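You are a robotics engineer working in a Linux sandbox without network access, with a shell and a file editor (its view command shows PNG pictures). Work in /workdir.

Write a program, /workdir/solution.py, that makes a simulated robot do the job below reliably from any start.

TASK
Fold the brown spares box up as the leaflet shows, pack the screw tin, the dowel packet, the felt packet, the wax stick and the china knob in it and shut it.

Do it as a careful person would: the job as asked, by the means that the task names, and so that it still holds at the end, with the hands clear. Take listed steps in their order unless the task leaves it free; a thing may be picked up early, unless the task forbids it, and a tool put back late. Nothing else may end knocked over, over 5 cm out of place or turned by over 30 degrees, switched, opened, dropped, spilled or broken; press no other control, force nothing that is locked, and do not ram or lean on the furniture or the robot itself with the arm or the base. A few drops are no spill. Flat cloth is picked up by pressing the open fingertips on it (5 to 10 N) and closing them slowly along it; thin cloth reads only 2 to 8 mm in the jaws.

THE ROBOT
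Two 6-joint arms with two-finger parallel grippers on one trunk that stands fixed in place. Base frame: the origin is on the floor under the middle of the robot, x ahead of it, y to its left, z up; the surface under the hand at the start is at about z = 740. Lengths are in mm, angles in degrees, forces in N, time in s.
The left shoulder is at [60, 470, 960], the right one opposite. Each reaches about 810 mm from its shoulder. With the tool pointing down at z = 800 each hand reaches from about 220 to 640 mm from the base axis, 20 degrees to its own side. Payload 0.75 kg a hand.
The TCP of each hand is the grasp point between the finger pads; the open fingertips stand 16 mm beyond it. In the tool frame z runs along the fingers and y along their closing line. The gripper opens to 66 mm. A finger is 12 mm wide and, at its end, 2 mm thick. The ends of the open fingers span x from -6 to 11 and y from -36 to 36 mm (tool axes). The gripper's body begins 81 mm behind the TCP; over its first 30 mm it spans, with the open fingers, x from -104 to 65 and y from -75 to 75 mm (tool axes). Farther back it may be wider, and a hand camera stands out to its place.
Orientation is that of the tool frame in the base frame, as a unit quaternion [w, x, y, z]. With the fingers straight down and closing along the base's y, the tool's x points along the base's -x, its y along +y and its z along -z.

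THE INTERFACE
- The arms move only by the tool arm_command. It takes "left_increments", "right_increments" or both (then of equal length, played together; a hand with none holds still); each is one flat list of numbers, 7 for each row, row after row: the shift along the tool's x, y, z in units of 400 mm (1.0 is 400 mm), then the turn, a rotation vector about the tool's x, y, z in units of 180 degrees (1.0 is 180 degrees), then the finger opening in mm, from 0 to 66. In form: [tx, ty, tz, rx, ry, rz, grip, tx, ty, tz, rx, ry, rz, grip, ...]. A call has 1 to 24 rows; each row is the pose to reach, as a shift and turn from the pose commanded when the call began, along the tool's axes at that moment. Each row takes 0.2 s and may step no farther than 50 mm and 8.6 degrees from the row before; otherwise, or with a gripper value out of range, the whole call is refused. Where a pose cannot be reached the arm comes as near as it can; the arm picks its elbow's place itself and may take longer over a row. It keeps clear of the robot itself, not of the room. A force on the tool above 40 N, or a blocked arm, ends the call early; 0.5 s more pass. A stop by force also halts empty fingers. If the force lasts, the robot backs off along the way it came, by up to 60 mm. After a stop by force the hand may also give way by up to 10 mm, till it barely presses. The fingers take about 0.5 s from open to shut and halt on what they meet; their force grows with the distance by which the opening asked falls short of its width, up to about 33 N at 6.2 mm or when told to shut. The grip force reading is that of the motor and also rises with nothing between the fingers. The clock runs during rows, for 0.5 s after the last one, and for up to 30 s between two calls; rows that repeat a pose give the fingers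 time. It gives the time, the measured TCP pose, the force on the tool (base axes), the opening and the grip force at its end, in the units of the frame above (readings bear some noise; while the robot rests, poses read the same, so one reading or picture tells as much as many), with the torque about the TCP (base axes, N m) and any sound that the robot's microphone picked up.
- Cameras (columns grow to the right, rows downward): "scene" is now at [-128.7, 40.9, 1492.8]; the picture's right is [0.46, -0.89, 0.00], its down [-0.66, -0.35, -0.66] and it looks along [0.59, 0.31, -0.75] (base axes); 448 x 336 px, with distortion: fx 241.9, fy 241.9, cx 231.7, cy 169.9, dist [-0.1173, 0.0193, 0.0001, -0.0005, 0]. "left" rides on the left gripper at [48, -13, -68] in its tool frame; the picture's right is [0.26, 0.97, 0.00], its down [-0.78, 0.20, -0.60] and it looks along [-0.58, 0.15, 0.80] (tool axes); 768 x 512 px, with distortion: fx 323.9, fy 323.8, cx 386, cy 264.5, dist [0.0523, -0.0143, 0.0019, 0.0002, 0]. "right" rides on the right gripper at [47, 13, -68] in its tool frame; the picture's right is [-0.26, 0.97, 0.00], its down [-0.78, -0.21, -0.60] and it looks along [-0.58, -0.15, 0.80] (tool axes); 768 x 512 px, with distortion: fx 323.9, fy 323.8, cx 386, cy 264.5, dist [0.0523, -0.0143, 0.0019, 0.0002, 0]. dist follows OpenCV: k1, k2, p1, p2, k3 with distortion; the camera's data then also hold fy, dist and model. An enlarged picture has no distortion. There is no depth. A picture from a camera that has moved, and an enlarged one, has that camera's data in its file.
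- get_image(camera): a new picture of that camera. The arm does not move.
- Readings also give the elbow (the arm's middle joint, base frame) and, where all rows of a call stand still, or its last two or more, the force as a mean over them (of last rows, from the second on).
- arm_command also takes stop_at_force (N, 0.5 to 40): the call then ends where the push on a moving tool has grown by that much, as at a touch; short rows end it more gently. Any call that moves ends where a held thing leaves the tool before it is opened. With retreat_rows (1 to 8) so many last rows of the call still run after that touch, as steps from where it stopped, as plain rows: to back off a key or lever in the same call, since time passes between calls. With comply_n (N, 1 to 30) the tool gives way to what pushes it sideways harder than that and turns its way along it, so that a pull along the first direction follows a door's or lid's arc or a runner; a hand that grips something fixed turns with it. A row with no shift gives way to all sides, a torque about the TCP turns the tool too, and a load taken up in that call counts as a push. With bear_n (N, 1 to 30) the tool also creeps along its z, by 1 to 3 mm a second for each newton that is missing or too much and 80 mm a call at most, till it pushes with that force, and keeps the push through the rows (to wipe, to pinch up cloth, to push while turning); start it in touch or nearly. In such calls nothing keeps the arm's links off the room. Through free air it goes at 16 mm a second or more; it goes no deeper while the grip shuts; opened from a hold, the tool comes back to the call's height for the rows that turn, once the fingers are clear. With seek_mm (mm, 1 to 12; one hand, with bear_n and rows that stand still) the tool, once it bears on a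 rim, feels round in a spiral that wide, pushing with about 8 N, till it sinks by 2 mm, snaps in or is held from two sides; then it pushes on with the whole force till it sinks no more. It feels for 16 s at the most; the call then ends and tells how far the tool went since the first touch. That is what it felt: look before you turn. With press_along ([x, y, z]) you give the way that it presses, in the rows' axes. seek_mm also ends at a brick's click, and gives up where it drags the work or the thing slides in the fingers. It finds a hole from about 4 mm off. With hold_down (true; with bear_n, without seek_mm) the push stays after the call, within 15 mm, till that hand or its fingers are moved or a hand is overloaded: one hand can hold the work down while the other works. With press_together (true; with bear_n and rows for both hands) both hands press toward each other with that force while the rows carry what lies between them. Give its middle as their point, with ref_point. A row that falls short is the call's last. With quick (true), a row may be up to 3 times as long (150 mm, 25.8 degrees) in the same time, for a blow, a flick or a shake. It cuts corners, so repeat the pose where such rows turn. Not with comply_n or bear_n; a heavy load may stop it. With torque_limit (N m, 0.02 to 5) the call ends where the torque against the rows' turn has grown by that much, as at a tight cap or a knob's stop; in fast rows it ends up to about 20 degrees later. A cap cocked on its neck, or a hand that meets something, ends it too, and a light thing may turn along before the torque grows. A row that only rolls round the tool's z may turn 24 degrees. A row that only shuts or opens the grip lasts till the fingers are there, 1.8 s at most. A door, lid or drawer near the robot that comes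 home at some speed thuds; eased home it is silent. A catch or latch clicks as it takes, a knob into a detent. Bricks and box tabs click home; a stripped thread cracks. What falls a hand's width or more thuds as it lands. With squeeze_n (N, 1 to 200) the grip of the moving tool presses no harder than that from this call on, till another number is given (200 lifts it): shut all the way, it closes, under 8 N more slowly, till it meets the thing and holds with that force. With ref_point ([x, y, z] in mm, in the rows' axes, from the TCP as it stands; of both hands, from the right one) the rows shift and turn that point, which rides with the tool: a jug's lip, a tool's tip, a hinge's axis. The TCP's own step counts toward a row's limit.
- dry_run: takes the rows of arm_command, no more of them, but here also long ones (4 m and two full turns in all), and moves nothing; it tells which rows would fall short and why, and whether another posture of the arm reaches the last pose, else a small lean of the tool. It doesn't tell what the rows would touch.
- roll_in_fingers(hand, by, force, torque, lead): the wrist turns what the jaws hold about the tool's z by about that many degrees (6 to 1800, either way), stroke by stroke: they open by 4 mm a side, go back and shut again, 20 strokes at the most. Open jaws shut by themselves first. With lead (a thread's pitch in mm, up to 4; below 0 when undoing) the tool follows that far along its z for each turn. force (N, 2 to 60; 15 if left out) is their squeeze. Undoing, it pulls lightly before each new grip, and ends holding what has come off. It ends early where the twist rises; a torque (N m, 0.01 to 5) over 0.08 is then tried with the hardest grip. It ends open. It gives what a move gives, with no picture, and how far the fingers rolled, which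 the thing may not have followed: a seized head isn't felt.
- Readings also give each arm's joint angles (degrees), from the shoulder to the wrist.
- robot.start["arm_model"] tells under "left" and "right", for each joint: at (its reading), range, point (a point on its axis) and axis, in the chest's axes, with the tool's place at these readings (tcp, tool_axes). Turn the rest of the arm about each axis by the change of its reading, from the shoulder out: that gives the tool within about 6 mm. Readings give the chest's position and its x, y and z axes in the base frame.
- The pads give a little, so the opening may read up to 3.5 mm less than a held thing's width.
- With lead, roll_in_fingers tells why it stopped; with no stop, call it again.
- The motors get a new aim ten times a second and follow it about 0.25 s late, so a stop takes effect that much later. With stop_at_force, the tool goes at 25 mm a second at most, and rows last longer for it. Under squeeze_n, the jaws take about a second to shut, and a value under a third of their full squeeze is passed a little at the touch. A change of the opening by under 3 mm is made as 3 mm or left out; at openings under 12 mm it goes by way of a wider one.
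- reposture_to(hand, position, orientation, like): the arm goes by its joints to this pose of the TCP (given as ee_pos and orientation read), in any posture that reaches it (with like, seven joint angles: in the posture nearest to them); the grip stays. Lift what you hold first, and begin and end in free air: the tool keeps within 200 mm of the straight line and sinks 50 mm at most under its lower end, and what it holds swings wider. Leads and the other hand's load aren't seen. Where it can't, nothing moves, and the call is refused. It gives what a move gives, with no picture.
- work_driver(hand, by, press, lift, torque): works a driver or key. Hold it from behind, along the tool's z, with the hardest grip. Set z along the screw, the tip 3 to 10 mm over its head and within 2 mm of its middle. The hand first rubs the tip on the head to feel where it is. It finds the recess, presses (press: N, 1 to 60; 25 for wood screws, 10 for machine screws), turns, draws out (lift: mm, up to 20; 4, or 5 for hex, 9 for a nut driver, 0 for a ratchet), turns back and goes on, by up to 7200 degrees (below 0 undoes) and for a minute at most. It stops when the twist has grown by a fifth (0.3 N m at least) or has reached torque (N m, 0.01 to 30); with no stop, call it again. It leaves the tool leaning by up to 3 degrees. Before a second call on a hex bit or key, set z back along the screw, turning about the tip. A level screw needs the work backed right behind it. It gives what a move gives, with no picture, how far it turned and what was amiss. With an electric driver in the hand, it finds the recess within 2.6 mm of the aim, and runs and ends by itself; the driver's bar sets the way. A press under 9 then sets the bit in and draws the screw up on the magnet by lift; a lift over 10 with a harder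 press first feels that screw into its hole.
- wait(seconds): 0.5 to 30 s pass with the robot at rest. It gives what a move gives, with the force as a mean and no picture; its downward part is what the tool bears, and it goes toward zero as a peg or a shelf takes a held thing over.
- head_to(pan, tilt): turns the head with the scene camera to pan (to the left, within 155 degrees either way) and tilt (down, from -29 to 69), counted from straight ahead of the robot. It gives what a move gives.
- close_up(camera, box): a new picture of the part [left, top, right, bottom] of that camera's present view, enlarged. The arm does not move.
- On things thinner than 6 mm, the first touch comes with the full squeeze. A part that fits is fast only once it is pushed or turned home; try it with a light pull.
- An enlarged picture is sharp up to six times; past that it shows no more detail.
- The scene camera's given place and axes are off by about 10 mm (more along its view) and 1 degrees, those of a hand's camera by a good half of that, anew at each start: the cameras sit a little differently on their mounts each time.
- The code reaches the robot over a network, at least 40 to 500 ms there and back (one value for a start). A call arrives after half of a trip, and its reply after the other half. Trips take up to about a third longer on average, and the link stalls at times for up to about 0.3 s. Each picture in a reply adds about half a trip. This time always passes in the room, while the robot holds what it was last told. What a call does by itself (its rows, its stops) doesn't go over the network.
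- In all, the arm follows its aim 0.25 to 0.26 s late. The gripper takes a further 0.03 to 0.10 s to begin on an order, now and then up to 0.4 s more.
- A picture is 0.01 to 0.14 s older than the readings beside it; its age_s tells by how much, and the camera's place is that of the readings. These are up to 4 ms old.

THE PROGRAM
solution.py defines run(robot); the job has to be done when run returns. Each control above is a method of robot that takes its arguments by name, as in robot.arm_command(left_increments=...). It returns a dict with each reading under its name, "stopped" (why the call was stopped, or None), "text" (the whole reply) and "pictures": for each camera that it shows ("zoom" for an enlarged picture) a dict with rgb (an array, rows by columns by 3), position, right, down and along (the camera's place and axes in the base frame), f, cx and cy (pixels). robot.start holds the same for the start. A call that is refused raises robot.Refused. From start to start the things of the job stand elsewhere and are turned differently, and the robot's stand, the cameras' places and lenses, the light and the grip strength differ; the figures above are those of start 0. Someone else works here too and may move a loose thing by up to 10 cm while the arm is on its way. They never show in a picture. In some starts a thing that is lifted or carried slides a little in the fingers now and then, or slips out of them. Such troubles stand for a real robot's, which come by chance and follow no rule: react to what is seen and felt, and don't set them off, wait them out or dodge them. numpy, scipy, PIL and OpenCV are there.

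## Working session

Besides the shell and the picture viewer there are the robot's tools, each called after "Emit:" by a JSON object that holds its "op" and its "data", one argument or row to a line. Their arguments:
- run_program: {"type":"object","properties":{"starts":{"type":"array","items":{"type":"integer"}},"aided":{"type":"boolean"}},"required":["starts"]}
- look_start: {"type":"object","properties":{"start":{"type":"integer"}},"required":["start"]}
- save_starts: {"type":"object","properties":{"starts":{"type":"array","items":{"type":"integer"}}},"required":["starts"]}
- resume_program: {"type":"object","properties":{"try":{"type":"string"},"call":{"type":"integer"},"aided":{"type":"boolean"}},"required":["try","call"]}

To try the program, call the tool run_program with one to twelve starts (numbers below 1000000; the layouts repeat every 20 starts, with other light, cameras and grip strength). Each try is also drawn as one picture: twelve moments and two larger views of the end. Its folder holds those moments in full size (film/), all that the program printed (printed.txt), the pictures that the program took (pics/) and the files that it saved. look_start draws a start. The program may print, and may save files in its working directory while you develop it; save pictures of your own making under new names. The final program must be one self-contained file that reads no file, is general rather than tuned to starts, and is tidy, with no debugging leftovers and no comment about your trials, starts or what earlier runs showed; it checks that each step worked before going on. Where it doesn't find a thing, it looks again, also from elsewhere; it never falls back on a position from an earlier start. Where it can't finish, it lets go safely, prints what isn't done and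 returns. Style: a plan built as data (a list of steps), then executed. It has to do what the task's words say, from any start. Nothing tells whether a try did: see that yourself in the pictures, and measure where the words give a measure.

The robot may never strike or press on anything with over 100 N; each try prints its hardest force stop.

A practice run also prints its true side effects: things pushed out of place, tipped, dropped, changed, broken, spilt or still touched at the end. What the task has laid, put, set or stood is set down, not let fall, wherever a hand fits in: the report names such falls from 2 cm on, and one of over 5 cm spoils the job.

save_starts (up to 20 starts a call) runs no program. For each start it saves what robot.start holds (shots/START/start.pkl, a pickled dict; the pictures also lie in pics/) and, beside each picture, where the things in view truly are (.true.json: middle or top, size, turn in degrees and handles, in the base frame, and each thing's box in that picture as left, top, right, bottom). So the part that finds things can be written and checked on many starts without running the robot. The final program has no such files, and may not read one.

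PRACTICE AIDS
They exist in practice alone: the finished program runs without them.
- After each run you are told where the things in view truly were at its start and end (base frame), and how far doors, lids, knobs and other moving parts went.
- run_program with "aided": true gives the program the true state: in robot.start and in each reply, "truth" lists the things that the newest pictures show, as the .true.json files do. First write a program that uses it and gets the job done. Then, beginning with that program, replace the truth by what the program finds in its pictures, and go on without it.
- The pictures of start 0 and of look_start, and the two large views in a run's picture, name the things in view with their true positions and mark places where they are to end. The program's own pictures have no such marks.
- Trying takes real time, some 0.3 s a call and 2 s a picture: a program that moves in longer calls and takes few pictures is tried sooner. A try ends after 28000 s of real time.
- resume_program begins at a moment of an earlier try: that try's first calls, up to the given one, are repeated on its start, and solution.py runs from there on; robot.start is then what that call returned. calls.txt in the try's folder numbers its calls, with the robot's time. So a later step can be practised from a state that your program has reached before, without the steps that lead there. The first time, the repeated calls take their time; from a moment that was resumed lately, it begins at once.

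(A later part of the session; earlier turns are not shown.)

```bash
cd /workdir; cat dev/g_job.py dev/z_run.py
```

```text
# ---------------------------------------------------------------- the job

SIGHT = unit([-.21, .055, 1.085])
PARKED = {'left': pose(DOWN, (330, 560, 1080)), 'right': pose(DOWN, (350, -450, 1000))}
# Each view: the camera's place, the point looked at and the turn of the hand, about the middle of what is looked at.
CALIBRATION_VIEWS = [
    ((-120, 0, 330), (-60, 0), -15), ((-200, -60, 260), (20, 0), -15), ((50, 40, 260), (-90, 0), -15),
    ((0, -150, 300), (0, -100), 75), ((0, -230, 240), (0, -20), 75), ((-150, 60, 260), (20, 130), 75),
    ((20, 0, 300), (-10, 0), 140), ((-120, 120, 260), (0, 0), 140), ((-60, -170, 260), (0, 0), -150),
    ((-160, -50, 260), (20, -100), -105), ((0, 200, 280), (0, 140), -105), ((0, 250, 240), (0, 30), -105)]
BOX_VIEWS = [((-170, -50, 330), (-50, 0), -15), ((-10, 150, 320), (60, 60), -15), ((20, -190, 290), (0, -70), 75)]
TRAY_VIEWS = [((0, 160, 300), (0, 60), -105), ((-160, 40, 300), (-60, 15), -15), ((0, 200, 300), (0, 0), 75)]
PART_VIEWS = [((0, 50, 280), (0, 0), -105), ((-70, 0, 280), (0, 0), -15)]
OTHER_VIEWS = [((-160, 170, 330), (0, 0), 120), ((-160, 120, 330), (-60, 50), -60), ((-120, -90, 360), (0, 0), 30)]
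ROLLED = dict.fromkeys(('front wall', 'wall top', 'inner wall', 'left side', 'right side',
                        'left front ear', 'right front ear'), 90)
TIPS = [('front wall', 90), ('back wall', 35)] * 2 + [('front wall', 90)]
SHUT = {'back wall': 90, 'lid': 90, 'lid flap': 88, 'left lid wing': 90, 'right lid wing': 90}


def view_pose(arm, eye, target, turn):
    """The hand's pose that shows the target in the part of the picture that the fingers leave free."""
    R = rz(turn) @ DOWN
    now, wanted = R @ SIGHT, unit(target - eye)
    R = from_rotvec(unit(np.cross(now, wanted)) * math.degrees(math.acos(min(1, now @ wanted)))) @ R
    return at(R, arm.mount[:3, 3], eye)


def views_of(box, name):
    """Views from outside that show best how far a panel is folded, the best one first."""
    _, _, way, outline = PANELS[name]
    middle = apply(inv(box.pose) @ box.panels()[name], (*np.mean(outline, 0), 0))
    for lean, far, turn in itertools.product((28, 15, 0, -20), (270, 220), (-15, 165) if way[0] else (75, -105)):
        back = np.array([*(np.array(way) * cs(lean)[1]), cs(lean)[0]])
        yield middle + far * back, (middle - middle[2] * back)[:2], turn


class Job:
    """The steps of the job. Each looks at what it has done, tries again if need be, and tells whether it worked."""

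    def __init__(self, robot):
        self.robot = robot
        self.arm = Arm(robot, 'left')
        self.box = self.first = self.edge = self.tray = self.tray_home = None
        self.loose, self.parts = set(), {}

    def picture(self):
        self.arm.wait(.5)
        return View(self.robot.get_image(camera='left')['pictures']['left'], self.arm)

    def pictures_from(self, origin, spots):
        for eye, target, turn in spots:
            T = view_pose(self.arm, apply(origin, eye), apply(origin, (*target, 0)), turn + yaw_of(origin))
            if self.arm.room(T) > 3 and self.attempt(Arm.travel, T, OPEN, min(T[2, 3], TABLE + 190)):
                yield self.picture()

    def attempt(self, move, *args):
        """Makes a move, or backs out of it where it is stopped. Tells whether it ran to its end."""
        try:
            move(self.arm, *args)
            return True
        except (Trouble, self.robot.Refused) as trouble:
            print(f'Backing off: {trouble}')
            self.arm.let_go()
            return False

    def work(self, move, name, *args):
        """Makes a move across a crease, with the hand set as suits the arm's joints best."""
        best, crease = -99, None
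        for tilt, turn in itertools.product((0, 5, -5, 10, -10), (1, -1)):
            if best < 25 - 1.5 * abs(tilt):
                trial = Crease(self.box, name, turn, tilt)
                score = min(25, Ghost(self.arm).rehearse(move, trial, *args)) - 1.5 * abs(tilt)
                if score > best:
                    best, crease = score, trial
        if crease:
            stance(crease, best)
            self.attempt(move, crease, *args)
        else:
            print(f'The {name} is out of reach')

    def find_blank(self):
        Arm(self.robot, 'right').swing(PARKED['right'])
        scene = View(self.robot.start['pictures']['scene'])
        for pan in (20, 40, 30):
            self.box, found = find_blank(scene)
            if found > .4:
                self.edge = table_edge(scene, self.box) - self.box.x
                return True
            self.arm.swing(PARKED['left'])
            self.robot.head_to(pan=pan, tilt=52)
            scene = View(self.robot.get_image(camera='scene')['pictures']['scene'])
        return False

    def fit_camera(self, view):
        """Finds how the camera sits on the hand."""
        grips = [view]
        for opening in (45, 25):
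            self.arm.path([(self.arm.aim, opening)], hold=4)
            grips.append(self.picture())
        self.arm.path([(self.arm.aim, OPEN)], hold=3)
        self.arm.mount = fit_mount('left', grips)

    def calibrate(self):
        """Fits the errors of the arm's readings to views of the flat blank from all round."""
        for reach in (90, 160, 160):
            self.arm.offset, self.arm.shift, views = np.zeros(6), np.zeros(3), []
            for view in self.pictures_from(pose(np.eye(3), apply(self.box.pose, (0, 60, 0))), CALIBRATION_VIEWS):
                if not views:
                    self.fit_camera(view)
                    self.box = search_place([view], self.box, reach, np.arange(-reach / 9, reach / 9 + 1, 2), 5)
                views.append(view)
                self.box, _ = refine(views, self.box, (30, 18, 10, 6, 3) if len(views) < 6 else (8, 4), arm=self.arm)
            self.box, found = refine(views, self.box, (4, 3, 2), arm=self.arm)
            note(self.arm, 'calibrated %.2f' % found)
            if found > .62:
                self.first, self.edge = self.box, self.edge + self.box.x
                return True
        return False

    def look(self, ranges=None, v=0, hoped=None):
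        """Finds the box again. ranges holds the creases that were just worked, with the angles that they may have.

        hoped holds angles that may have changed all at once; the pictures decide between them and the old ones.
        """
        ranges, views = ranges or {}, []
        self.loose |= set(ranges)
        for name in list(ranges)[:'back wall' not in ranges]:
            views += itertools.islice(self.pictures_from(self.box.pose, views_of(self.box, name)), 1)
        for spots in (BOX_VIEWS, OTHER_VIEWS):
            views += self.pictures_from(self.box.pose @ pose(np.eye(3), (0, v, 0)), spots)
            guesses = [self.box] + ([self.box.folded(hoped)] if hoped else [])
            box, found = max((track(views, guess, ranges, self.loose) for guess in guesses), key=lambda result: result[1])
            seen(self, views, box, found, ranges)
            if found > .5:
                self.box = box
                return
        raise Trouble('the box does not look as it should')

    def centre(self, dy, within):
        """Slides the box by a standing wall to where there is room round it, if it has strayed from there."""
        walls = ['front wall'] if self.box['inner wall'] > 80 else [w for w in ('left side', 'right side') if self.box[w] > 58]
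        goal = (self.edge + 180, self.first.y + dy, 0)

        def near(limit):
            return math.dist(goal[:2], (self.box.x, self.box.y)) < limit and abs(self.box.yaw) < 3 + limit / 6
        for _ in range(3):
            if near(within) or not walls:
                break
            self.work(slide, walls[0], self.box.placed(*goal))
            self.box = self.box.placed(*goal)
            self.look()
        return near(within + 20)

    def bend(self, name, top):
        """Starts a flat panel, or folds a raised one toward top, and sees how far it has sprung back."""
        start = self.box[name]
        self.centre(-50 if 'lid' in name else 20, 12 if start < 7 and 'left' in name else 30)
        if start < 7:
            self.work(lift, name)
        else:
            self.work(squeeze, name, self.box[name], top)
        if 'side' in name and start > 40:
            self.loose |= set(ears_of(name))
        self.look({name: (-3, min(100, 42 + 1.5 * start))}, 190 if 'lid' in name else 0)

    def raise_flap(self, name, top, least):
        """Bends a panel over and over till it stays at the least angle."""
        for _ in range(10):
            if self.box[name] >= least:
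                return True
            self.bend(name, top + 5 * (self.box[name] > least - 9))
        return self.box[name] >= least - 5

    def raise_side(self, name):
        """A side will stand upright once it has been folded so far that its ears have been bent back a little."""
        top = 153 if 'left' in name else 163
        for _ in range(10):
            if self.box[name] > 76:
                if self.box[name] > 91 or np.mean([self.box[ear] for ear in ears_of(name)]) < -10:
                    return True
                top += 2
            self.bend(name, top)
        return self.box[name] > 80

    def raise_sides(self):
        """Begins with the side that has the more room for the hand."""
        order = ('left side', 'right side')[::1 if self.box.x - self.edge > 180 else -1]
        return all(map(self.raise_side, order)) and self.centre(20, 20)

    def fold_ear(self, name, top, least):
        for _ in range(4):
            if self.box[name] >= least:
                return True
            self.centre(20, 35)
            self.attempt(sweep_ear, self.box, name, top)
            self.look({name: (-51, 99)})
        return self.box[name] >= 50

    def square_side(self, name):
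        """Sets a side upright again that its ear has pushed outward."""
        for _ in range(2):
            if self.box[name] >= 85:
                return True
            self.work(squeeze, name, self.box[name], 95)
            self.look({name: (40, 100)})
        return self.box[name] >= 80

    def roll_front(self):
        """Rolls the front wall over. It is fast when it stays upright and its tabs have clicked."""
        clicks = self.arm.clicks
        for _ in range(4):
            self.work(pinch_again if self.box['front wall'] > 82 else roll_over, 'front wall')
            self.box, self.loose = self.box.folded(ROLLED), {'left back ear', 'right back ear'}
            if self.arm.clicks == clicks:
                self.look({'front wall': (50, 92), 'inner wall': (0, 100), 'left side': (70, 92), 'right side': (70, 92)})
            else:
                self.look()
            if self.box['front wall'] > 82:
                self.box = self.box.folded(ROLLED)
                self.work(press_roll, 'front wall')
            if self.arm.clicks > clicks:
                return True
        return False

    def crease_back(self):
        """Creases the back wall till the lid stands off the table, and seats the front wall again after the strain."""
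        for name, top in TIPS:
            self.centre(20, 14)
            self.work(tip_up, name, top)
            self.look({'back wall': (0, 70), 'lid': (-3, 24)})
            if name == 'front wall' and self.box['back wall'] > 18:
                self.work(press_roll, 'front wall')
                return True
        return False

    def others(self, name):
        """What else stands round a part."""
        return [part for part in self.parts.values() if part.name != name] + [self.tray, walls_of(self.box)]

    def survey(self):
        """Finds the tray and the parts that are still on it or near it."""
        near, views = self.tray or Part('tray', self.first.x - 10, self.first.y - 360), []
        wanted = [name for name in SPOTS if name not in self.parts or not lies_in(self.parts[name], self.box)]
        for spots, least in ((TRAY_VIEWS, .65), (OTHER_VIEWS, .45)):
            views += self.pictures_from(pose(np.eye(3), near.pose[:3, 3]), spots)
            self.tray, sure = find_tray(views, near, 160)
            near = self.tray if sure > .5 else near
            self.parts = {name: part for name, part in self.parts.items() if name not in wanted}
            for name in wanted:
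                part, found = find_part(views, Part(name, near.x, near.y), 240, self.others(name))
                seen_part(self, views, part, found)
                if found > least:
                    self.parts[name] = part
            seen_part(self, views, self.tray, sure)
            if sure > .5 and len(self.parts) == len(SPOTS):
                return True
        return False

    def seek(self, name):
        """Finds a part round the place where it should be, and else wherever it is."""
        near, views = self.parts[name], []
        for spots, reach, least in ((PART_VIEWS, 45, .62), (OTHER_VIEWS, 210, .45)):
            views += self.pictures_from(pose(np.eye(3), near.pose[:3, 3]), spots)
            part, sure = find_part(views, near, reach, self.others(name))
            seen_part(self, views, part, sure)
            if sure > least:
                self.parts[name] = part
                return True
        del self.parts[name]
        return self.survey()

    def shift_tray(self, shift):
        tray = self.tray
        self.attempt(slide_tray, tray, shift, list(self.parts.values()) + [walls_of(self.box)])
        self.tray = tray.placed(tray.x + shift[0], tray.y + shift[1], tray.yaw)
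        return self.survey()

    def move_part(self, arm, part, grasp, opening):
        """Takes a part to the box, if it is still where it was seen. One that is far off is only brought nearer."""
        arm.travel(moved(grasp, Z * 75), opening, TABLE + 150)
        view = self.picture()
        there = search_place([view], part, 6, [0], 1)
        seen_part(self, [view], there, outline_seen([view], there))
        if outline_seen([view], there) < .5:
            return
        grasp = moved(grasp, there.pose[:3, 3] - part.pose[:3, 3])
        if -grasp[2, 2] < cs(17)[0]:
            goal = nearer_spot(part.placed(part.x, part.y, bearing(grasp[:2, 1]) - 90), self.others(part.name))
        else:
            goal = free_spot(part, self.box, [other for other in self.parts.values() if lies_in(other, self.box)])
        try:
            pick_up(arm, part, grasp, opening)
            carry(arm, grasp, setting_down(grasp, goal), walls_of(self.box))
        finally:
            self.parts[part.name] = part.placed(*apply(arm.now, TIP)[:2], goal.yaw)

    def pack(self, name):
        """Puts a part into the box. Where it lies too far off, the tray is drawn nearer first."""
        for _ in range(6):
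            part = self.parts[name]
            if lies_in(part, self.box):
                return True
            grasp = best_grasp(self.arm, part, self.others(name), 10 if self.tray_home is None else 35)
            if grasp:
                self.attempt(self.move_part, part, *grasp)
                found = self.seek(name)
            else:
                self.tray_home = self.tray_home or self.tray
                found = self.shift_tray(tray_shift(self.tray, self.box, self.edge))
            if not found:
                return False
        return lies_in(self.parts[name], self.box)

    def return_tray(self):
        home = (self.tray_home or self.tray).pose[:3, 3]
        for _ in range(3):
            if math.dist(home, self.tray.pose[:3, 3]) < 15:
                break
            self.shift_tray(home - self.tray.pose[:3, 3])
        return math.dist(home, self.tray.pose[:3, 3]) < 45

    def shut(self):
        self.look()
        for _ in range(4):
            self.work(shut_lid, 'back wall')
            self.loose = set()
            self.look({'back wall': (15, 96), 'lid': (0, 96)}, hoped=SHUT)
            if self.box['back wall'] > 84 and self.box['back wall'] + self.box['lid'] > 171:
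                return True
            self.centre(20, 25)
        return False

    def park(self):
        return any(self.attempt(Arm.travel, PARKED['left']) for _ in range(2))


PLAN = [
    ('find the blank', Job.find_blank),
    ('calibrate the arm', Job.calibrate),
    ('raise the sides', Job.raise_sides),
    ('fold the left back ear in', Job.fold_ear, 'left back ear', 148, 74),
    ('fold the right back ear in', Job.fold_ear, 'right back ear', 148, 74),
    ('fold the left front ear in', Job.fold_ear, 'left front ear', 148, 72),
    ('fold the right front ear in', Job.fold_ear, 'right front ear', 148, 72),
    ('crease the top of the front wall', Job.raise_flap, 'wall top', 150, 80),
    ('raise the front wall', Job.raise_flap, 'front wall', 115, 55),
    ('square the left side', Job.square_side, 'left side'),
    ('square the right side', Job.square_side, 'right side'),
    ('roll the front wall over the ears', Job.roll_front),
    ('crease the flap', Job.raise_flap, 'lid flap', 122, 64),
    ('crease the left wing', Job.raise_flap, 'left lid wing', 150, 85),
    ('crease the right wing', Job.raise_flap, 'right lid wing', 150, 85),
    ('crease the back wall', Job.crease_back),
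    ('find the parts', Job.survey),
    *((f'pack the {name}', Job.pack, name) for name in SPOTS),
    ('put the tray back', Job.return_tray),
    ('shut the lid', Job.shut),
    ('take the hand away', Job.park),
]


def run(robot):
    job, todo = Job(robot), list(PLAN)
    try:
        while todo:
            _, step, *args = todo[0]
            if not step(job, *args):
                break
            del todo[0]
    except (Trouble, robot.Refused) as trouble:
        print(f'Stopped: {trouble}')
    if todo:
        job.attempt(Arm.let_go)
        job.park()
        print('Not done: ' + ', '.join(what for what, *_ in todo))
    else:
        print('The box is folded, packed and shut.')
```

```bash
cd /workdir; cat dev/b_arm.py; cat dev/h_dev.py
```

```text
# ---------------------------------------------------------------- the arms

SIDE = {'left': -1, 'right': 1}
Q_LOW = np.array([-175, -104, 2, -175, -105, -175.0])
Q_HIGH = np.array([175, 70, 178, 175, 126, 175.0])
ELBOW_BEND, LINK, HAND = 59.55, 300.0, 199.7
TOOL_AXES = np.array([[0, 0, 1], [0, 1, 0], [-1, 0, 0.0]])
DOWN = frame(-Z, Y)
OPEN = 66.0
TIP = np.array([3.3, 0, 16])
FULL_GRIP = 200
MOUNT = {name: pose(frame([-.577, -.153 * m, .802], [-.778, -.205 * m, -.597]), [47.4, 12.5 * m, -68.4])
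         for name, m in SIDE.items()}


def shoulder(name):
    return np.array([60, -470.0 * SIDE[name], 960])


def chain(name, q):
    """The tool's pose, and a point and the direction of each joint's axis."""
    m, S = SIDE[name], shoulder(name)
    R1 = rz(m * q[0])
    R2 = R1 @ ry(q[1])
    R3 = R2 @ ry(q[2] - 90)
    R4 = R3 @ rx(m * q[3])
    R5 = R4 @ ry(q[4])
    R6 = R5 @ rx(m * q[5])
    E = S + R2 @ [ELBOW_BEND, 0, LINK]
    W = E + R3[:, 0] * LINK
    axes = np.array([m * Z, R1[:, 1], R1[:, 1], m * R3[:, 0], R4[:, 1], m * R5[:, 0]])
    return pose(R6 @ TOOL_AXES, W + R6[:, 0] * HAND), np.array([S, S, E, W, W, W]), axes


def fk(name, q):
    return chain(name, q)[0]


def ik(name, T, near=None):
    m, R6 = SIDE[name], T[:3, :3] @ TOOL_AXES.T
    d = T[:3, 3] - HAND * R6[:, 0] - shoulder(name)
    a, b, span = math.hypot(ELBOW_BEND, LINK), LINK, np.linalg.norm(d)
    if not 80 < span < a + b - 0.01:
        return None
    q1, up = bearing(d), bearing([math.hypot(d[0], d[1]), d[2]])
    q2 = 90 - up - math.degrees(math.acos((a * a + span * span - b * b) / (2 * a * span))) - bearing([LINK, ELBOW_BEND])
    q3 = 90 - up + math.degrees(math.acos((b * b + span * span - a * a) / (2 * b * span))) - q2
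    M = (rz(q1) @ ry(q2 + q3 - 90)).T @ R6
    q5 = math.degrees(math.acos(np.clip(M[0, 0], -1, 1)))
    both = [np.array([m * q1, q2, q3, m * bearing([-s * M[2, 0], s * M[1, 0]]), s * q5,
                      m * bearing([s * M[0, 2], s * M[0, 1]])]) for s in (1, -1)]
    return both[0] if near is None else min(both, key=lambda q: np.abs(q - near)[3:].sum())


def lead(name, q, way, push=None):
    """How far the soft joints must be told beyond q to get there against sag and friction, and to push with a force."""
    T, P, A = chain(name, q)
    masses = [((P[1] + P[2]) / 2, 0.8, 1), ((P[2] + P[3]) / 2, 0.7, 2), (0.6 * P[3] + 0.4 * T[:3, 3], 0.8, 5)]
    weight = sum(-9.81e-3 * mass * np.cross(A, p - P)[:, 2] * (np.arange(6) <= link) for p, mass, link in masses)
    friction = np.array([.2, .6, .5, .1, .15, .03])
    torque = friction * way
    if push is not None:
        torque = torque + np.cross(A, T[:3, 3] - P) @ push / 1000
    side = np.clip(torque / friction, -1, 1)
    play = np.array([.19, .42 + .09 * abs(weight[1]), .41, .17, .22, .18])
    sag = np.array([0, .15, 0, 0, 0, 0]) + np.array([0, .17, .145, .5, .55, 0]) * weight
    return side * play - sag + (torque - friction * side) / np.array([3.5, 6.5, 6.5, .9, 1.8, .5])


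def margin(q):
    return min(*(q - Q_LOW), *(Q_HIGH - q), 168 - q[2])


class Slipped(Trouble):
    """What the hand carried has left it."""


class Arm:
    """One arm, moved in true poses: the errors of its readings and the give of its joints are allowed for."""

    def __init__(self, robot, name):
        self.robot, self.name = robot, name
        self.offset, self.shift, self.mount = np.zeros(6), np.zeros(3), MOUNT[name]
        self.way, self.extra_press = np.zeros(6), 0.0
        self.carrying, self.clicks = False, 0
        self.take(robot.start)
        self.sent, self.aim_q, self.grip = self.q.copy(), self.q.copy(), self.width

    def take(self, reply):
        q = np.delete(reply[self.name + '_joint angles'], 2)
        T, P, A = chain(self.name, q)
        J = np.radians(np.cross(A, T[:3, 3] - P).T)
        self.q = q + J.T @ np.linalg.solve(J @ J.T + 16 * np.eye(3), np.array(reply[self.name + '_ee_pos']) - T[:3, 3])
        self.width, self.force = reply[self.name + '_grip_width'], np.array(reply[self.name + '_ft_force'])
        self.clicks += 'click' in reply['text']
        self.reply = reply

    def true(self, q):
        return moved(fk(self.name, q + self.offset), self.shift)

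    @property
    def now(self):
        return self.true(self.q)

    @property
    def aim(self):
        return self.true(self.aim_q)

    def joints(self, T, near=None):
        q = ik(self.name, moved(T, -self.shift), None if near is None else near + self.offset)
        return None if q is None else q - self.offset

    def room(self, *poses):
        """How far the joints stay from their limits on the way through the poses; below 0 where that can't be gone."""
        q, least = None, 999
        for T in poses:
            q = self.joints(T, q)
            if q is None:
                return -999
            least = min(least, margin(q))
        return least

    def wait(self, seconds):
        self.take(self.robot.wait(seconds=seconds))

    def swing(self, T):
        """Goes to a pose in free air by the joints."""
        q = self.joints(T)
        if q is None:
            raise Trouble('a pose is out of reach')
        way = np.sign(q - self.q)
        sent = q + lead(self.name, q, way)
        C = fk(self.name, sent)
        reply = self.robot.reposture_to(hand=self.name, position=C[:3, 3].tolist(),
                                        orientation=np.roll(Rotation.from_matrix(C[:3, :3]).as_quat(), 1).tolist(),
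                                        like=np.insert(sent, 2, 0).tolist())
        self.sent, self.aim_q, self.way = sent, q, way
        self.heed(reply)

    def heed(self, reply):
        """Takes in a move's reply. Gives the row at which a released grip cut it short, if it did."""
        self.take(reply)
        if not reply['stopped']:
            return None
        self.sent = self.q.copy()
        row = re.search(r'row (\d+).*held thing', reply['stopped'])
        if row and not self.carrying:
            return int(row.group(1))
        self.aim_q = self.q.copy()
        raise (Slipped if row else Trouble)(reply['stopped'])

    def send(self, rows, **options):
        """Plays rows of (joint angles, opening)."""
        while rows:
            start, q0, g0, flat, ends = inv(fk(self.name, self.sent)), self.sent, self.grip, [], []
            for q, g in rows:
                mm, deg = gap(fk(self.name, q0), fk(self.name, q))
                n = max(1, math.ceil(mm / 45), math.ceil(deg / 8))
                if ends and ends[-1] + n > 24:
                    break
                for f in np.arange(1, n + 1) / n:
                    D = start @ fk(self.name, q0 + (q - q0) * f)
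                    flat += [*(D[:3, 3] / 400), *(rotvec(D[:3, :3]) / 180), min(OPEN, max(0, g0 + (g - g0) * f))]
                q0, g0 = q, g
                ends.append(len(flat) // 7)
            reply = self.robot.arm_command(**{self.name + '_increments': [float(a) for a in flat]}, **options)
            self.sent, self.grip = q0, g0
            cut = self.heed(reply)
            done = len(ends) if cut is None else sum(end < cut for end in ends)
            self.grip = g0 if cut is None else rows[done][1]
            rows = rows[done:]

    def path(self, points, mm=25, deg=6.5, hold=1, push=None, **options):
        """Goes in straight lines through poses, or (pose, opening) pairs, at so many mm and degrees a row."""
        rows, A, g0, q, turned_at = [], self.aim, self.grip, self.aim_q, self.aim_q
        for point in points:
            B, g = point if isinstance(point, tuple) else (point, g0)
            far, round_by = gap(A, B)
            n = max(1, math.ceil(far / mm - 1e-6), math.ceil(round_by / deg - 1e-6))
            todo = [(i / n, 1 / n) for i in range(n, 0, -1)]
            while todo:
                f, step = todo.pop()
                ahead = self.joints(blend(A, B, f), q)
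                if ahead is None or (ahead < Q_LOW).any() or (ahead > Q_HIGH).any():
                    raise Trouble('a path leaves the reach of the arm')
                if abs(ahead[3] - q[3]) > 6 and step > .02 / n:
                    todo += [(f, step / 2), (f - step / 2, step / 2)]
                    continue
                q = ahead
                going = np.abs(q - turned_at) > 0.08
                self.way, turned_at = np.where(going, np.sign(q - turned_at), self.way), np.where(going, q, turned_at)
                rows.append((q + lead(self.name, q, self.way, push), g0 + (g - g0) * f))
            A, g0 = B, g
        self.aim_q = q
        self.send(rows + rows[-1:] * hold, **options)

    def bear(self, points, force, **options):
        """Runs through the points pressing down, and corrects the press by what is felt on the way."""
        for i in range(0, len(points), 3):
            self.path(points[i:i + 3], hold=0, push=-Z * (force + self.extra_press), **options)
            note(self, '.bear')
            self.extra_press = np.clip(self.extra_press + .6 * (force - self.force[2]), -10, 12)

    def close(self, T, force):
        """Shuts the fingers at a pose and waits till they have come to rest."""
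        self.path([(T, 0)], hold=4, squeeze_n=force)
        for _ in range(8):
            before = self.width
            self.wait(.5)
            if before - self.width < .4:
                break

    def rise(self, by):
        self.path([moved(self.aim, Z * by)], hold=0)

    def above(self, T, height, q):
        """The pose straight over T at that height, or as high as the joints allow."""
        while T[2, 3] < height - 1:
            higher = moved(T, Z * min(10, height - T[2, 3]))
            ahead = self.joints(higher, q)
            if ahead is None or margin(ahead) < 1:
                break
            T, q = higher, ahead
        return T

    def travel(self, T, opening=OPEN, height=TABLE + 190):
        """Goes up to a safe height, over, and down to the pose."""
        self.extra_press = 0.0
        up, over = self.above(self.aim, height, self.aim_q), self.above(T, height, None)
        if up[2, 3] > self.aim[2, 3] + 1:
            self.path([(up, opening)], mm=35, hold=0)
        self.swing(over)
        if over[2, 3] > T[2, 3] or self.grip != opening:
            self.path([(T, opening)], mm=30)

    def let_go(self):
        """Opens the hand and draws it back and up from wherever it is."""
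        self.carrying = False
        for _ in range(3):
            T = self.aim
            back = moved(T, 8 * Z - 12 * T[:3, 2])
            try:
                return self.path([(back, OPEN), moved(back, 40 * Z - 50 * T[:3, 2])], mm=8, squeeze_n=FULL_GRIP)
            except (Trouble, self.robot.Refused):
                continue


class Ghost(Arm):
    """A stand-in for an arm that goes through a move in thought only."""

    def __init__(self, arm):
        vars(self).update(vars(arm), robot=None, least=999)

    def wait(self, seconds):
        pass

    def swing(self, T):
        self.q = self.aim_q = self.joints(T)
        if self.room(T) < 0:
            raise Trouble('a pose is out of reach')

    def send(self, rows, **options):
        self.q = self.aim_q
        for q, self.grip in rows:
            self.least, self.width = min(self.least, margin(q)), self.grip

    def rehearse(self, move, *args):
        """How far the joints would stay from their limits; below 0 where the move can't be made."""
        try:
            move(self, *args)
        except Trouble:
            return -999
        return self.least


import pickle
np.set_printoptions(precision=1, suppress=True, linewidth=200)
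def truth(r): return {t['name'].replace('brown spares box ', ''): t for t in r.get('truth', [])}
ANG = dict.fromkeys(HINGES, 0.0); GAUGE = [np.eye(4)]; LOG = []; SHOWN = {}; VERBOSE = []; MAXLOOK = 0
SHORT = {n: ''.join(w[0] for w in n.split()) + ('d' if n == 'lid' else '') for n in NAMES}
def true_box(T):
    for n, t in T.items():
        if n in ANG and 'now' in t: ANG[n] = t['now']
    PP = Box(0, 0, 0, ANG).panels(); A = []; W = []
    if 'brown spares box' in T: A.append((0, 0, 0)); W.append(T['brown spares box']['centre'])
    for n, t in T.items():
        if n in ANG and 'pivot' in t:
            par, a, way, poly = PANELS[n]
            if all(p in T for p in lineage(par)[:-1]) and 'ear' not in n and 'wing' not in n:
                A.append(apply(PP[n], (a[0], 0, 0) if way[0] else (0, a[1], 0))); W.append(t['pivot'])
    if not A: return None
    A, W = np.array(A, float)[:, :2], np.array(W, float)[:, :2]; a, w = A - A.mean(0), W - W.mean(0)
    yaw = bearing([(a * w).sum(), (a[:, 0] * w[:, 1] - a[:, 1] * w[:, 0]).sum()]) if len(A) > 1 else T.get('brown spares box', {}).get('yaw', 0)
    B = pose(rz(yaw), (*(W.mean(0) - rz(yaw)[:2, :2] @ A.mean(0)), 741.4))
    for hidden, child in (('front wall', 'wall top'), ('back wall', 'lid')):
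        if hidden not in T and child in T:
            q = apply(inv(B), T[child]['pivot']); ANG[hidden] = bearing([abs(q[1]) - 81.6, q[2]])
    B = GAUGE[0] @ B
    return Box(B[0, 3], B[1, 3], yaw_of(B), ANG)
def changes(b):
    out = ' '.join('%s=%.0f' % (SHORT[n], a) for n, a in b.angles.items() if abs(a - SHOWN.get(n, 0)) > 2.5)
    SHOWN.update({n: a for n, a in b.angles.items() if abs(a - SHOWN.get(n, 0)) > 2.5}); return out
def stance(c, best):
    if c.tilt or best < 15: print('[t%d m%.0f]' % (c.tilt, best + 1.5 * abs(c.tilt)), end='')
def note(arm, tag):
    if arm.robot is None: return
    b = true_box(truth(arm.reply)) if 'truth' in arm.reply else None
    if tag.startswith('.') and not any(tag.startswith(v) for v in VERBOSE): return
    heard = 'click ' if 'click' in arm.reply['text'] else ''
    if any(tag.startswith(v) for v in VERBOSE): print(tag, 'w%.0f' % arm.width, 'F%.0f' % np.linalg.norm(arm.force), b and 'y%.0f' % b.y, heard, end='')
    else: print(tag, heard, end='')
    if b and VERBOSE and (any(tag.startswith(v) for v in VERBOSE) or tag[:4] in ('sq15', 'sq16', 'sq11', 'pinc')): print('(%s)' % changes(b), end=' ')
def flat(o):
    if isinstance(o, Box): return ('Box', o.x, o.y, o.yaw, o.angles)
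    if isinstance(o, Part): return ('Part', o.name, o.x, o.y, o.yaw)
    if isinstance(o, dict): return {k: flat(v) for k, v in o.items()}
    return o.copy() if isinstance(o, (set, list)) else o
def unflat(o):
    if isinstance(o, tuple) and o[0] in ('Box', 'Part'): return globals()[o[0]](*o[1:])
    if isinstance(o, dict): return {k: unflat(v) for k, v in o.items()}
    return o
def dump(job):
    return dict(arm=dict(vars(job.arm), reply=None, robot=None), job=flat({k: v for k, v in vars(job).items() if k not in ('robot', 'arm')}), gauge=GAUGE[0], ang=dict(ANG), calls=CALLS[0])
CALLS = [0]
class Counted:
    def __init__(s, robot): s.r = robot; s.start = robot.start; s.Refused = robot.Refused
    def __getattr__(s, n):
        def call(**kw): CALLS[0] += 1; return getattr(s.r, n)(**kw)
        return call
_picture = Job.picture
def picture(self):
    v = _picture(self); arm = self.arm; v.call = CALLS[0]; v.truth = {}
    if 'truth' in self.robot.start: arm.wait(.5); v.truth = truth(arm.reply)
    LOG.append(dict(kind='view', call=v.call, hand=arm.name, q=v.q, width=v.width, lens=v.lens, truth=v.truth, offset=arm.offset, shift=arm.shift, mount=arm.mount)); return v
Job.picture = picture
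EST = dict.fromkeys(HINGES, 0.0)
LOOKS = [0]
def seen(job, views, box, found, ranges):
    LOOKS[0] += 1
    if MAXLOOK and LOOKS[0] > MAXLOOK: raise Trouble('stop')
    T = {}
    for w in views: T.update(w.truth)
    b = true_box(T) if T else None
    LOG.append(dict(kind='look', calls=[w.call for w in views], prior=vars(job.box), true=vars(b or box), est=vars(box), ranges=ranges, loose=set(job.loose), seen=list(T), state=dump(job)))
    out = ' '.join('%s=%.0f' % (SHORT[n], a) for n, a in box.angles.items() if abs(a - EST[n]) > 3.5 or n in ranges); EST.update({n: a for n, a in box.angles.items() if abs(a - EST[n]) > 3.5 or n in ranges})
    if math.dist((box.x, box.y), (job.box.x, job.box.y)) > 8 or abs(box.yaw - job.box.yaw) > 3: out += ' B%+.0f%+.0f%+.0f' % (box.x - job.box.x, box.y - job.box.y, box.yaw - job.box.yaw)
    if found < .7: out += ' q%.2f' % found
    if b:
        bad = ' '.join('%s:%.0f/%.0f' % (SHORT[n], box[n], b[n]) for n in HINGES if n in T and abs(box[n] - b[n]) > (4 if n in ranges else 9) and not ('front ear' in n and n not in ranges))
        if math.dist((box.x, box.y), (b.x, b.y)) > 3: bad += ' xy%.0f,%.0f' % (box.x - b.x, box.y - b.y)
        if bad: out += ' ERR ' + bad
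    print('>' + out, end='| ')
def seen_part(job, views, part, sure):
    T = {}
    for w in views: T.update(w.truth)
    t = T.get(part.name if part.name != 'tray' else 'flat grey tray'); e = t and math.dist(apply(GAUGE[0], t['centre'])[:2], (part.x, part.y))
    LOG.append(dict(kind='part', calls=[w.call for w in views], est=flat(part), sure=sure, true=t))
    print('%s%.1f%s' % (part.name[:2], sure, ' ERR%.0f' % e if t and e > 5 else ''), end=' ')
def run(robot):
    job = Job(Counted(robot)); start = 0
    if RESUME:
        s = [e for e in pickle.load(open('/workdir/runs/%s/log.pkl' % RESUME[0], 'rb')) if e['kind'] == 'step' and e['i'] == RESUME[1]][0]; start = s['i']; CALLS[0] = s['calls']
        if 'arms' in s:
            s['arm'] = s['arms'][0]; mk = lambda d: ('Box', d['x'], d['y'], d['yaw'], d['angles']); s['job'] = dict(box=mk(s['box']), first=mk(s['first']), edge=s['edge'], loose={'left back ear', 'right back ear', 'back wall', 'lid', 'lid flap', 'left lid wing', 'right lid wing'})
        vars(job.arm).update(s['arm'], robot=job.robot, reply=robot.start); vars(job).update(unflat(s['job']))
        GAUGE[0] = s['gauge']; ANG.update(s['ang'])
        if len(RESUME) > 2:
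            k = [e for e in pickle.load(open('/workdir/runs/%s/log.pkl' % RESUME[0], 'rb')) if e['kind'] == 'look'][RESUME[2]]; d = k['est']
            if 'state' in k: vars(job).update(unflat(k['state']['job']))
            job.box = Box(d['x'], d['y'], d['yaw'], d['angles']); job.loose = k['loose']; ANG.update(k['true']['angles']); CALLS[0] = k['calls'][-1] + 1
            job.arm.take(robot.start); job.arm.aim_q = job.arm.q; job.arm.grip = OPEN; job.arm.swing(job.arm.aim)
        SHOWN.update(ANG); EST.update(job.box.angles)
    try:
        for i, (what, step, *args) in list(enumerate(PLAN))[start:STOP]:
            LOG.append(dict(kind='step', i=i, **dump(job))); print('\n%d@%d' % (i, CALLS[0]), end=' ')
            try: ok = step(job, *args)
            except (Trouble, robot.Refused) as e: ok = False; print('RAISED', e)
            if what == 'calibrate the arm' and 'truth' in robot.start:
                T = {}
                for e in LOG: T.update(e.get('truth', {}))
                b = true_box(T); GAUGE[0] = job.box.pose @ inv(b.pose)
            if not ok: print('FAILED', what); break
        else: LOG.append(dict(kind='step', i=i + 1, **dump(job))); print('\n%d@%d' % (i + 1, CALLS[0]))
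    finally: pickle.dump(LOG, open('log.pkl', 'wb'))
```

View /workdir/runs/101_start30/film.png

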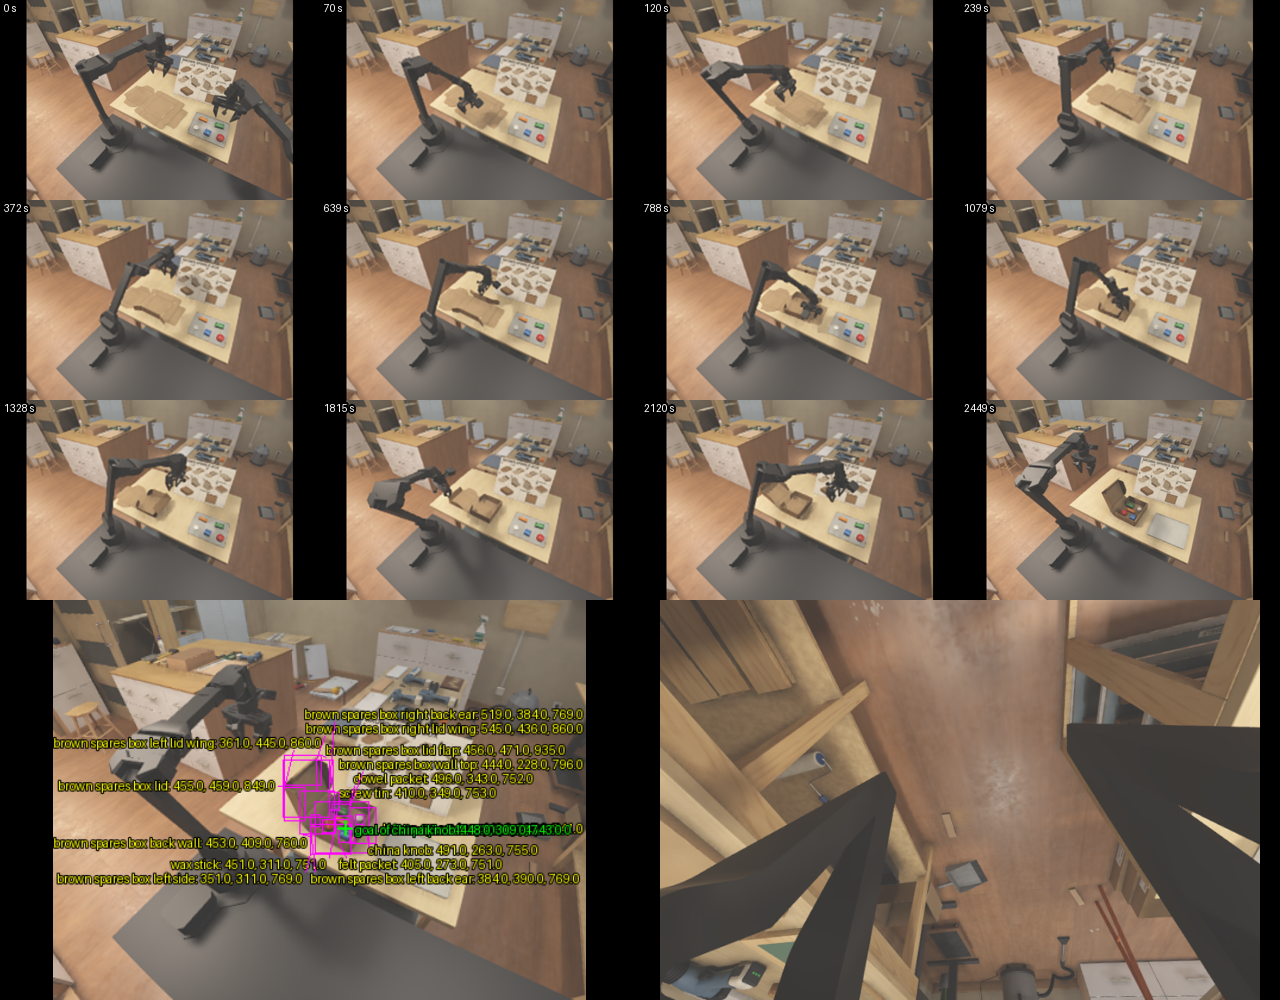

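```bash
cd /workdir; cat dev/c_box.py; cat dev/e_track.py; ls runs/101_start30/pics | tail -12; sed -n 1585,1600p runs/101_start123/calls.txt; cat mont.py
```

```text
# ---------------------------------------------------------------- the box

CARD, HALF_U, HALF_V, WALL, ROLL, LID = 2.8, 96.4, 81.6, 55.0, 6.8, 153.6


def mirrored(half):
    return half + [(-u, v) for u, v in reversed(half)]


def flipped(polygon, su, sv):
    return [(su * u, sv * v) for u, v in polygon]


EAR = [(99.3, 78.2), (149.9, 78.2), (149.9, 118), (140.5, 138.4), (99.3, 138.4)]
WING = [(92.3, 143), (97.5, 143), (110.5, 150.5), (122, 163), (131.5, 178), (139.3, 194.5), (139.3, 265.2),
        (94, 283), (92.3, 283)]
SIDE_WALL = [(96.4, -78.2), (151.7, -78.2), (151.7, 78.2), (96.4, 78.2)]
# For each panel, in the flat blank (u across, v toward the lid): its parent, a point of its crease,
# the way it points from there, and its outline.
PANELS = {
    'base': (None, None, None, mirrored([(96.4, -81.6), (96.4, 81.6)])),
    'left side': ('base', (-96.4, 0), (-1, 0), flipped(SIDE_WALL, -1, 1)),
    'right side': ('base', (96.4, 0), (1, 0), SIDE_WALL),
    'left front ear': ('left side', (0, -78.2), (0, -1), flipped(EAR, -1, -1)),
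    'right front ear': ('right side', (0, -78.2), (0, -1), flipped(EAR, 1, -1)),
    'left back ear': ('left side', (0, 78.2), (0, 1), flipped(EAR, -1, 1)),
    'right back ear': ('right side', (0, 78.2), (0, 1), EAR),
    'front wall': ('base', (0, -81.6), (0, -1), mirrored([(96.4, -81.6), (96.4, -136.6)])),
    'wall top': ('front wall', (0, -136.6), (0, -1), mirrored([(93.8, -136.6), (93.8, -143.4)])),
    'inner wall': ('wall top', (0, -143.4), (0, -1), mirrored(
        [(93.8, -143.4), (91, -196.8), (71.2, -196.8), (69.7, -199.8), (36.6, -199.8), (35, -196.8)])),
    'back wall': ('base', (0, 81.6), (0, 1), mirrored([(96.4, 81.6), (96.4, 136.4)])),
    'lid': ('back wall', (0, 136.4), (0, 1), mirrored([(92.3, 136.4), (92.3, 290)])),
    'left lid wing': ('lid', (-92.3, 0), (-1, 0), flipped(WING, -1, 1)),
    'right lid wing': ('lid', (92.3, 0), (1, 0), WING),
    'lid flap': ('lid', (0, 290), (0, 1), mirrored([(87.6, 290), (75.8, 337)])),
}
NAMES = list(PANELS)
HINGES = NAMES[1:]


def lineage(name):
    return [] if name is None else [name] + lineage(PANELS[name][0])


def ears_of(side):
    return [name for name in HINGES if PANELS[name][0] == side]


def hinge_axis(name):
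    way = PANELS[name][2]
    return np.array([way[1], -way[0], 0.0])


def edge_samples(step=5.0):
    """Points along the panels' edges: panel, place, direction, outward normal, and 1 for a cut or 0 for a crease."""
    rows = []
    for k, name in enumerate(NAMES):
        polygon = np.array(PANELS[name][3], float)
        for a, b in zip(polygon, np.roll(polygon, -1, 0)):
            d = unit(b - a)
            n = np.array([d[1], -d[0]])
            if in_polygon(polygon, ((a + b) / 2 + .3 * n)[None])[0]:
                n = -n
            count = round(np.linalg.norm(b - a) / step)
            for p in a + np.outer((np.arange(count) + .5) / max(count, 1), b - a):
                beside = [o for o in NAMES if o != name and in_polygon(PANELS[o][3], (p + .5 * n)[None])[0]]
                if not any(PANELS[o][0] == name for o in beside):
                    rows.append((k, *p, *d, *n, PANELS[name][0] not in beside))
    return np.array(rows)


EDGES = edge_samples()
CARRIES = {name: np.array([name in lineage(other) for other in NAMES]) for name in NAMES}


class Box:
    """Where the box lies and how far each crease is folded."""

    def __init__(self, x, y, yaw, angles=None):
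        self.x, self.y, self.yaw = x, y, yaw
        self.angles = dict(angles or dict.fromkeys(HINGES, 0.0))
        self.pose = pose(rz(yaw), (x, y, TABLE + CARD / 2))

    def __getitem__(self, name):
        return self.angles[name]

    def placed(self, x, y, yaw):
        return Box(x, y, yaw, self.angles)

    def folded(self, angles):
        return Box(self.x, self.y, self.yaw, {**self.angles, **angles})

    def edges(self, view, panels=None):
        _, P, _, normal, bare = seen_edges(view, self, panels)
        return P, normal, bare

    def panels(self):
        """For each panel, the pose that takes its flat coordinates into the room."""
        T = {'base': self.pose}
        for name in HINGES:
            parent, point, way, _ = PANELS[name]
            R = ry(-way[0] * self[name]) if way[0] else rx(way[1] * self[name])
            T[name] = T[parent] @ at(R, (*point, 0), (*point, 0))
        return T


def first_hit(panels, eye, rays):
    """The multiple of each ray at which it first meets a panel."""
    best = np.full(len(rays), np.inf)
    for name, T in panels.items():
        o, d = (eye - T[:3, 3]) @ T[:3, :3], rays @ T[:3, :3]
        s = -o[2] / (d[:, 2] + 1e-9)
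        hit = (s > 0) & (s < best) & in_polygon(PANELS[name][3], o[:2] + s[:, None] * d[:, :2])
        best[hit] = s[hit]
    return best


# ---------------------------------------------------------------- finding the box

def seen_edges(view, box, panels=None):
    """The edge points that the view should show: panel, place, pixel, normal in the picture, and if against the table."""
    E = EDGES if panels is None else EDGES[panels[EDGES[:, 0].astype(int)]]
    T, camera = box.panels(), view.camera
    k, eye = E[:, 0].astype(int), camera[:3, 3]
    M = np.array([T[name] for name in NAMES])[k, :3]
    P, along, out = (np.einsum('nij,nj->ni', M[:, :, :2], E[:, i:i + 2]) for i in (1, 3, 5))
    P += M[:, :, 3]
    aside = unit(np.cross(P - eye, along))
    aside *= np.sign(dot(aside, out))[:, None]
    P += M[:, :, 2] * np.sign(dot(M[:, :, 2], aside))[:, None] * CARD / 2
    far = np.linalg.norm(P - eye, axis=1)
    before, behind = (first_hit(T, eye, np.concatenate([P, P + 4 * aside]) - eye).reshape(2, -1) - 1) * far
    bare = np.isinf(behind)
    shown = (before > -5) & (bare | (behind > 6) & (E[:, 7] > 0)) & ((P - eye) @ camera[:3, 2] > .45 * far)
    uv = view.pixels(P, camera)
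    normal = unit(view.pixels(P + .2 * along, camera) - uv)[:, ::-1] * [1, -1]
    normal *= np.sign(dot(normal, view.pixels(P + .2 * aside, camera) - uv))[:, None]
    return k[shown], P[shown], uv[shown], normal[shown], bare[shown]


def agreement(maps, uv, normal, bare):
    """How well the picture's edges bear out each point. uv may hold several trial places for each."""
    if not len(uv):
        return np.zeros(uv.shape[:-1])
    nx, ny = normal.T
    weights = np.column_stack([normal * bare[:, None], np.column_stack([nx * nx - ny * ny, 2 * nx * ny]) * ~bare[:, None]])
    return np.einsum('n...c,nc->n...', sample(maps, uv), weights)


def grid(reach, step):
    """Level shifts, up to so far either way."""
    return np.array([(*xy, 0) for xy in itertools.product(np.arange(-reach, reach + .1, step), repeat=2)])


def place_scores(views, thing, shifts, step, **which):
    """How well the views' edges fit the thing at each shift."""
    score = np.zeros(len(shifts))
    for view in views:
        P, normal, bare = thing.edges(view, **which)
        some = slice(0, None, 1 if len(P) < 60 else max(2, int(step / 2)))
        maps = view.smoothed(max(1, step * view.lens[0] / 550))
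        score += agreement(maps, view.pixels(P[some, None] + shifts), normal[some], bare[some]).sum(0)
    return score


def search_place(views, thing, reach, turns, step, **which):
    """Tries the box or a part at all places near its last one and gives the best."""
    shifts = grid(reach, step)
    score = np.array([place_scores(views, thing.placed(thing.x, thing.y, thing.yaw + turn), shifts, step, **which)
                      for turn in turns])
    i, j = np.unravel_index(score.argmax(), score.shape)
    return thing.placed(*(thing.pose[:3, 3] + shifts[j])[:2], thing.yaw + turns[i])


def search_angle(views, box, name, low, high, likely_same):
    """Tries a crease at all angles in a range and gives the best."""
    def score(angle):
        total = -likely_same * min(abs(angle - box[name]), 1 + .05 * abs(angle - box[name]))
        for view in views:
            _, _, uv, normal, bare = seen_edges(view, box.folded({name: angle}), CARRIES[name])
            if len(uv):
                total += (agreement(view.smoothed(1.5), uv, normal, bare) - .15 * sample(view.clear, uv)).sum()
        return total
    return box.folded({name: max(np.arange(low, high + 1, 3.0), key=score)})


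def refine(views, box, reaches=(6, 4, 3, 2), loose=(), arm=None):
    """Moves the model and its loose creases onto the edges in the views. With an arm, its joint offsets are fitted too.

    Gives the box and the share of its outline that was found.
    """
    spread = np.concatenate([[50, 50, 17], [3.0 * (name in loose) for name in HINGES],
                             [.8, .6, .6, 3.5, 2, 2, 3, 3, 2] if arm else np.zeros(9),
                             np.tile([.2, .2, .15, .7, .7, .7], len(views))]) + 1e-4
    own = 3 + len(HINGES) + 9
    x = np.concatenate([np.zeros(own - 9), np.r_[arm.offset, arm.shift] if arm else np.zeros(9), np.zeros(6 * len(views))])
    first = box
    for view in views:
        view.correction = np.zeros(6)
    for reach in np.repeat(reaches, 2):
        H, g, hits, tried = np.diag(spread ** -2.0), -x / spread ** 2, 0, 0
        T = box.panels()
        for i, view in enumerate(views):
            k, P, uv, normal, bare = seen_edges(view, box)
            if not len(k):
                continue
            miss, found = view.nearest_edge(uv, normal, reach, bare)
            camera, clear = view.camera, sample(view.clear, uv) > .99
            hits, tried = hits + (found & bare & clear & (np.abs(miss) < 1.5)).sum(), tried + (bare & clear).sum()
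            slope = np.column_stack([dot(view.pixels(P + .1 * e, camera) - uv, normal) * 10 for e in (X, Y, Z)])

            def turning(point, axis):
                return np.radians(np.cross(P - point, slope) @ axis)
            J = np.zeros((len(P), len(x)))
            J[:, :3] = np.column_stack([slope[:, :2], turning(box.pose[:3, 3], Z)])
            for j, name in enumerate(HINGES):
                crease = apply(T[name], (*PANELS[name][1], 0))
                J[:, 3 + j] = CARRIES[name][k] * turning(crease, T[name][:3, :3] @ hinge_axis(name))
            if arm:
                _, points, axes = chain(arm.name, view.q + arm.offset)
                J[:, own - 9:own] = -np.column_stack([*map(turning, points + arm.shift, axes), slope])
            J[:, own + 6 * i:own + 6 * i + 6] = -np.column_stack([turning(camera[:3, 3], camera[:3, :3]), slope @ camera[:3, :3]])
            weight = found * np.where(bare, .3, .1) / (1 + (miss / (reach / 3)) ** 2) * (2 / reach) ** 2
            H, g = H + J.T @ (J * weight[:, None]), g + J.T @ (weight * miss)
        x = x + np.linalg.solve(H, g)
        box = Box(first.x + x[0], first.y + x[1], first.yaw + x[2], {n: first[n] + a for n, a in zip(HINGES, x[3:])})
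        for i, view in enumerate(views):
            view.correction = x[own + 6 * i:own + 6 * i + 6]
        if arm:
            arm.offset, arm.shift = x[own - 9:own - 3], x[own - 3:own]
    return box, hits / max(tried, 20)


def find_blank(view):
    """The flat blank, anywhere before the left arm."""
    box = search_place([view], Box(430, 380, 0), 240, np.arange(-90, 91, 4), 8)
    return refine([view], search_place([view], box, 12, np.arange(-4, 5), 3), (3, 2))


def table_edge(view, box):
    """The x at which the pale table begins, before the box."""
    xs = box.x + np.arange(-300, -100, 2.0)
    P = np.array([[(x, y, TABLE) for y in box.y + np.arange(-250, 200, 10)] for x in xs])
    bright = np.median(sample(view.log, view.pixels(P))[..., 1], axis=1)
    return xs[gaussian_filter1d(bright, 2, order=1).argmax()]




def track(views, box, ranges, loose):
    """Finds the box again after a move. Gives it and the share of its outline that was found.

    ranges holds the creases that the move was meant for, with their likely angles; the loose ones may have changed too.
    """
    steady = ~np.any([CARRIES[name] for name in ranges] + [np.zeros(len(NAMES), bool)], 0)
    loose = [name for name in HINGES if name in loose and name not in ranges]
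    best = (box, -1)
    for reach, step, turns in ((36, 4, np.arange(-8, 9, 2)), (136, 8, np.arange(-33, 34, 3))):
        trial = search_place(views, box, reach, turns, step, panels=steady)
        trial = search_place(views, trial, 6, np.arange(-1.5, 1.6, .75), 1.5, panels=steady)
        for name in [*ranges, *loose, *ranges]:
            span = 45 if 'ear' in name else 21
            trial = search_angle(views, trial, name, *ranges.get(name, (trial[name] - span, trial[name] + span)), name in loose)
        best = max(best, refine(views, trial, loose=[*ranges, *loose]), key=lambda result: result[1])
        if best[1] > .7:
            break
    return best


953_left.json
953_left.png
958_left.json
958_left.png
974_left.json
974_left.png
978_left.json
978_left.png
982_left.json
982_left.png
986_left.json
986_left.png
1585 2643.0 s arm_command
1586 2646.9 s arm_command
1587 2650.9 s arm_command
1588 2652.3 s reposture_to
1589 2653.6 s wait
1590 2653.9 s get_image
1591 2655.4 s wait
1592 2657.2 s reposture_to
1593 2658.4 s wait
1594 2658.7 s get_image
1595 2660.2 s wait
1596 2663.0 s reposture_to
1597 2664.2 s wait
1598 2664.5 s get_image
1599 2666.0 s wait
1600 2673.1 s reposture_to
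import sys
from PIL import Image, ImageDraw
# usage: mont.py out cols width files...
out,cols,w=sys.argv[1],int(sys.argv[2]),int(sys.argv[3]); fs=sys.argv[4:]
ims=[Image.open(f).convert('RGB') for f in fs]
h=max(int(w*i.size[1]/i.size[0]) for i in ims); rows=(len(ims)+cols-1)//cols
W=Image.new('RGB',(w*cols,h*rows))
for k,(im,f) in enumerate(zip(ims,fs)):
    im=im.resize((w,int(w*im.size[1]/im.size[0])),Image.LANCZOS); ImageDraw.Draw(im).text((3,3),f.split('/')[-1],fill=(255,0,0))
    W.paste(im,((k%cols)*w,(k//cols)*h))
W.save(out)
```

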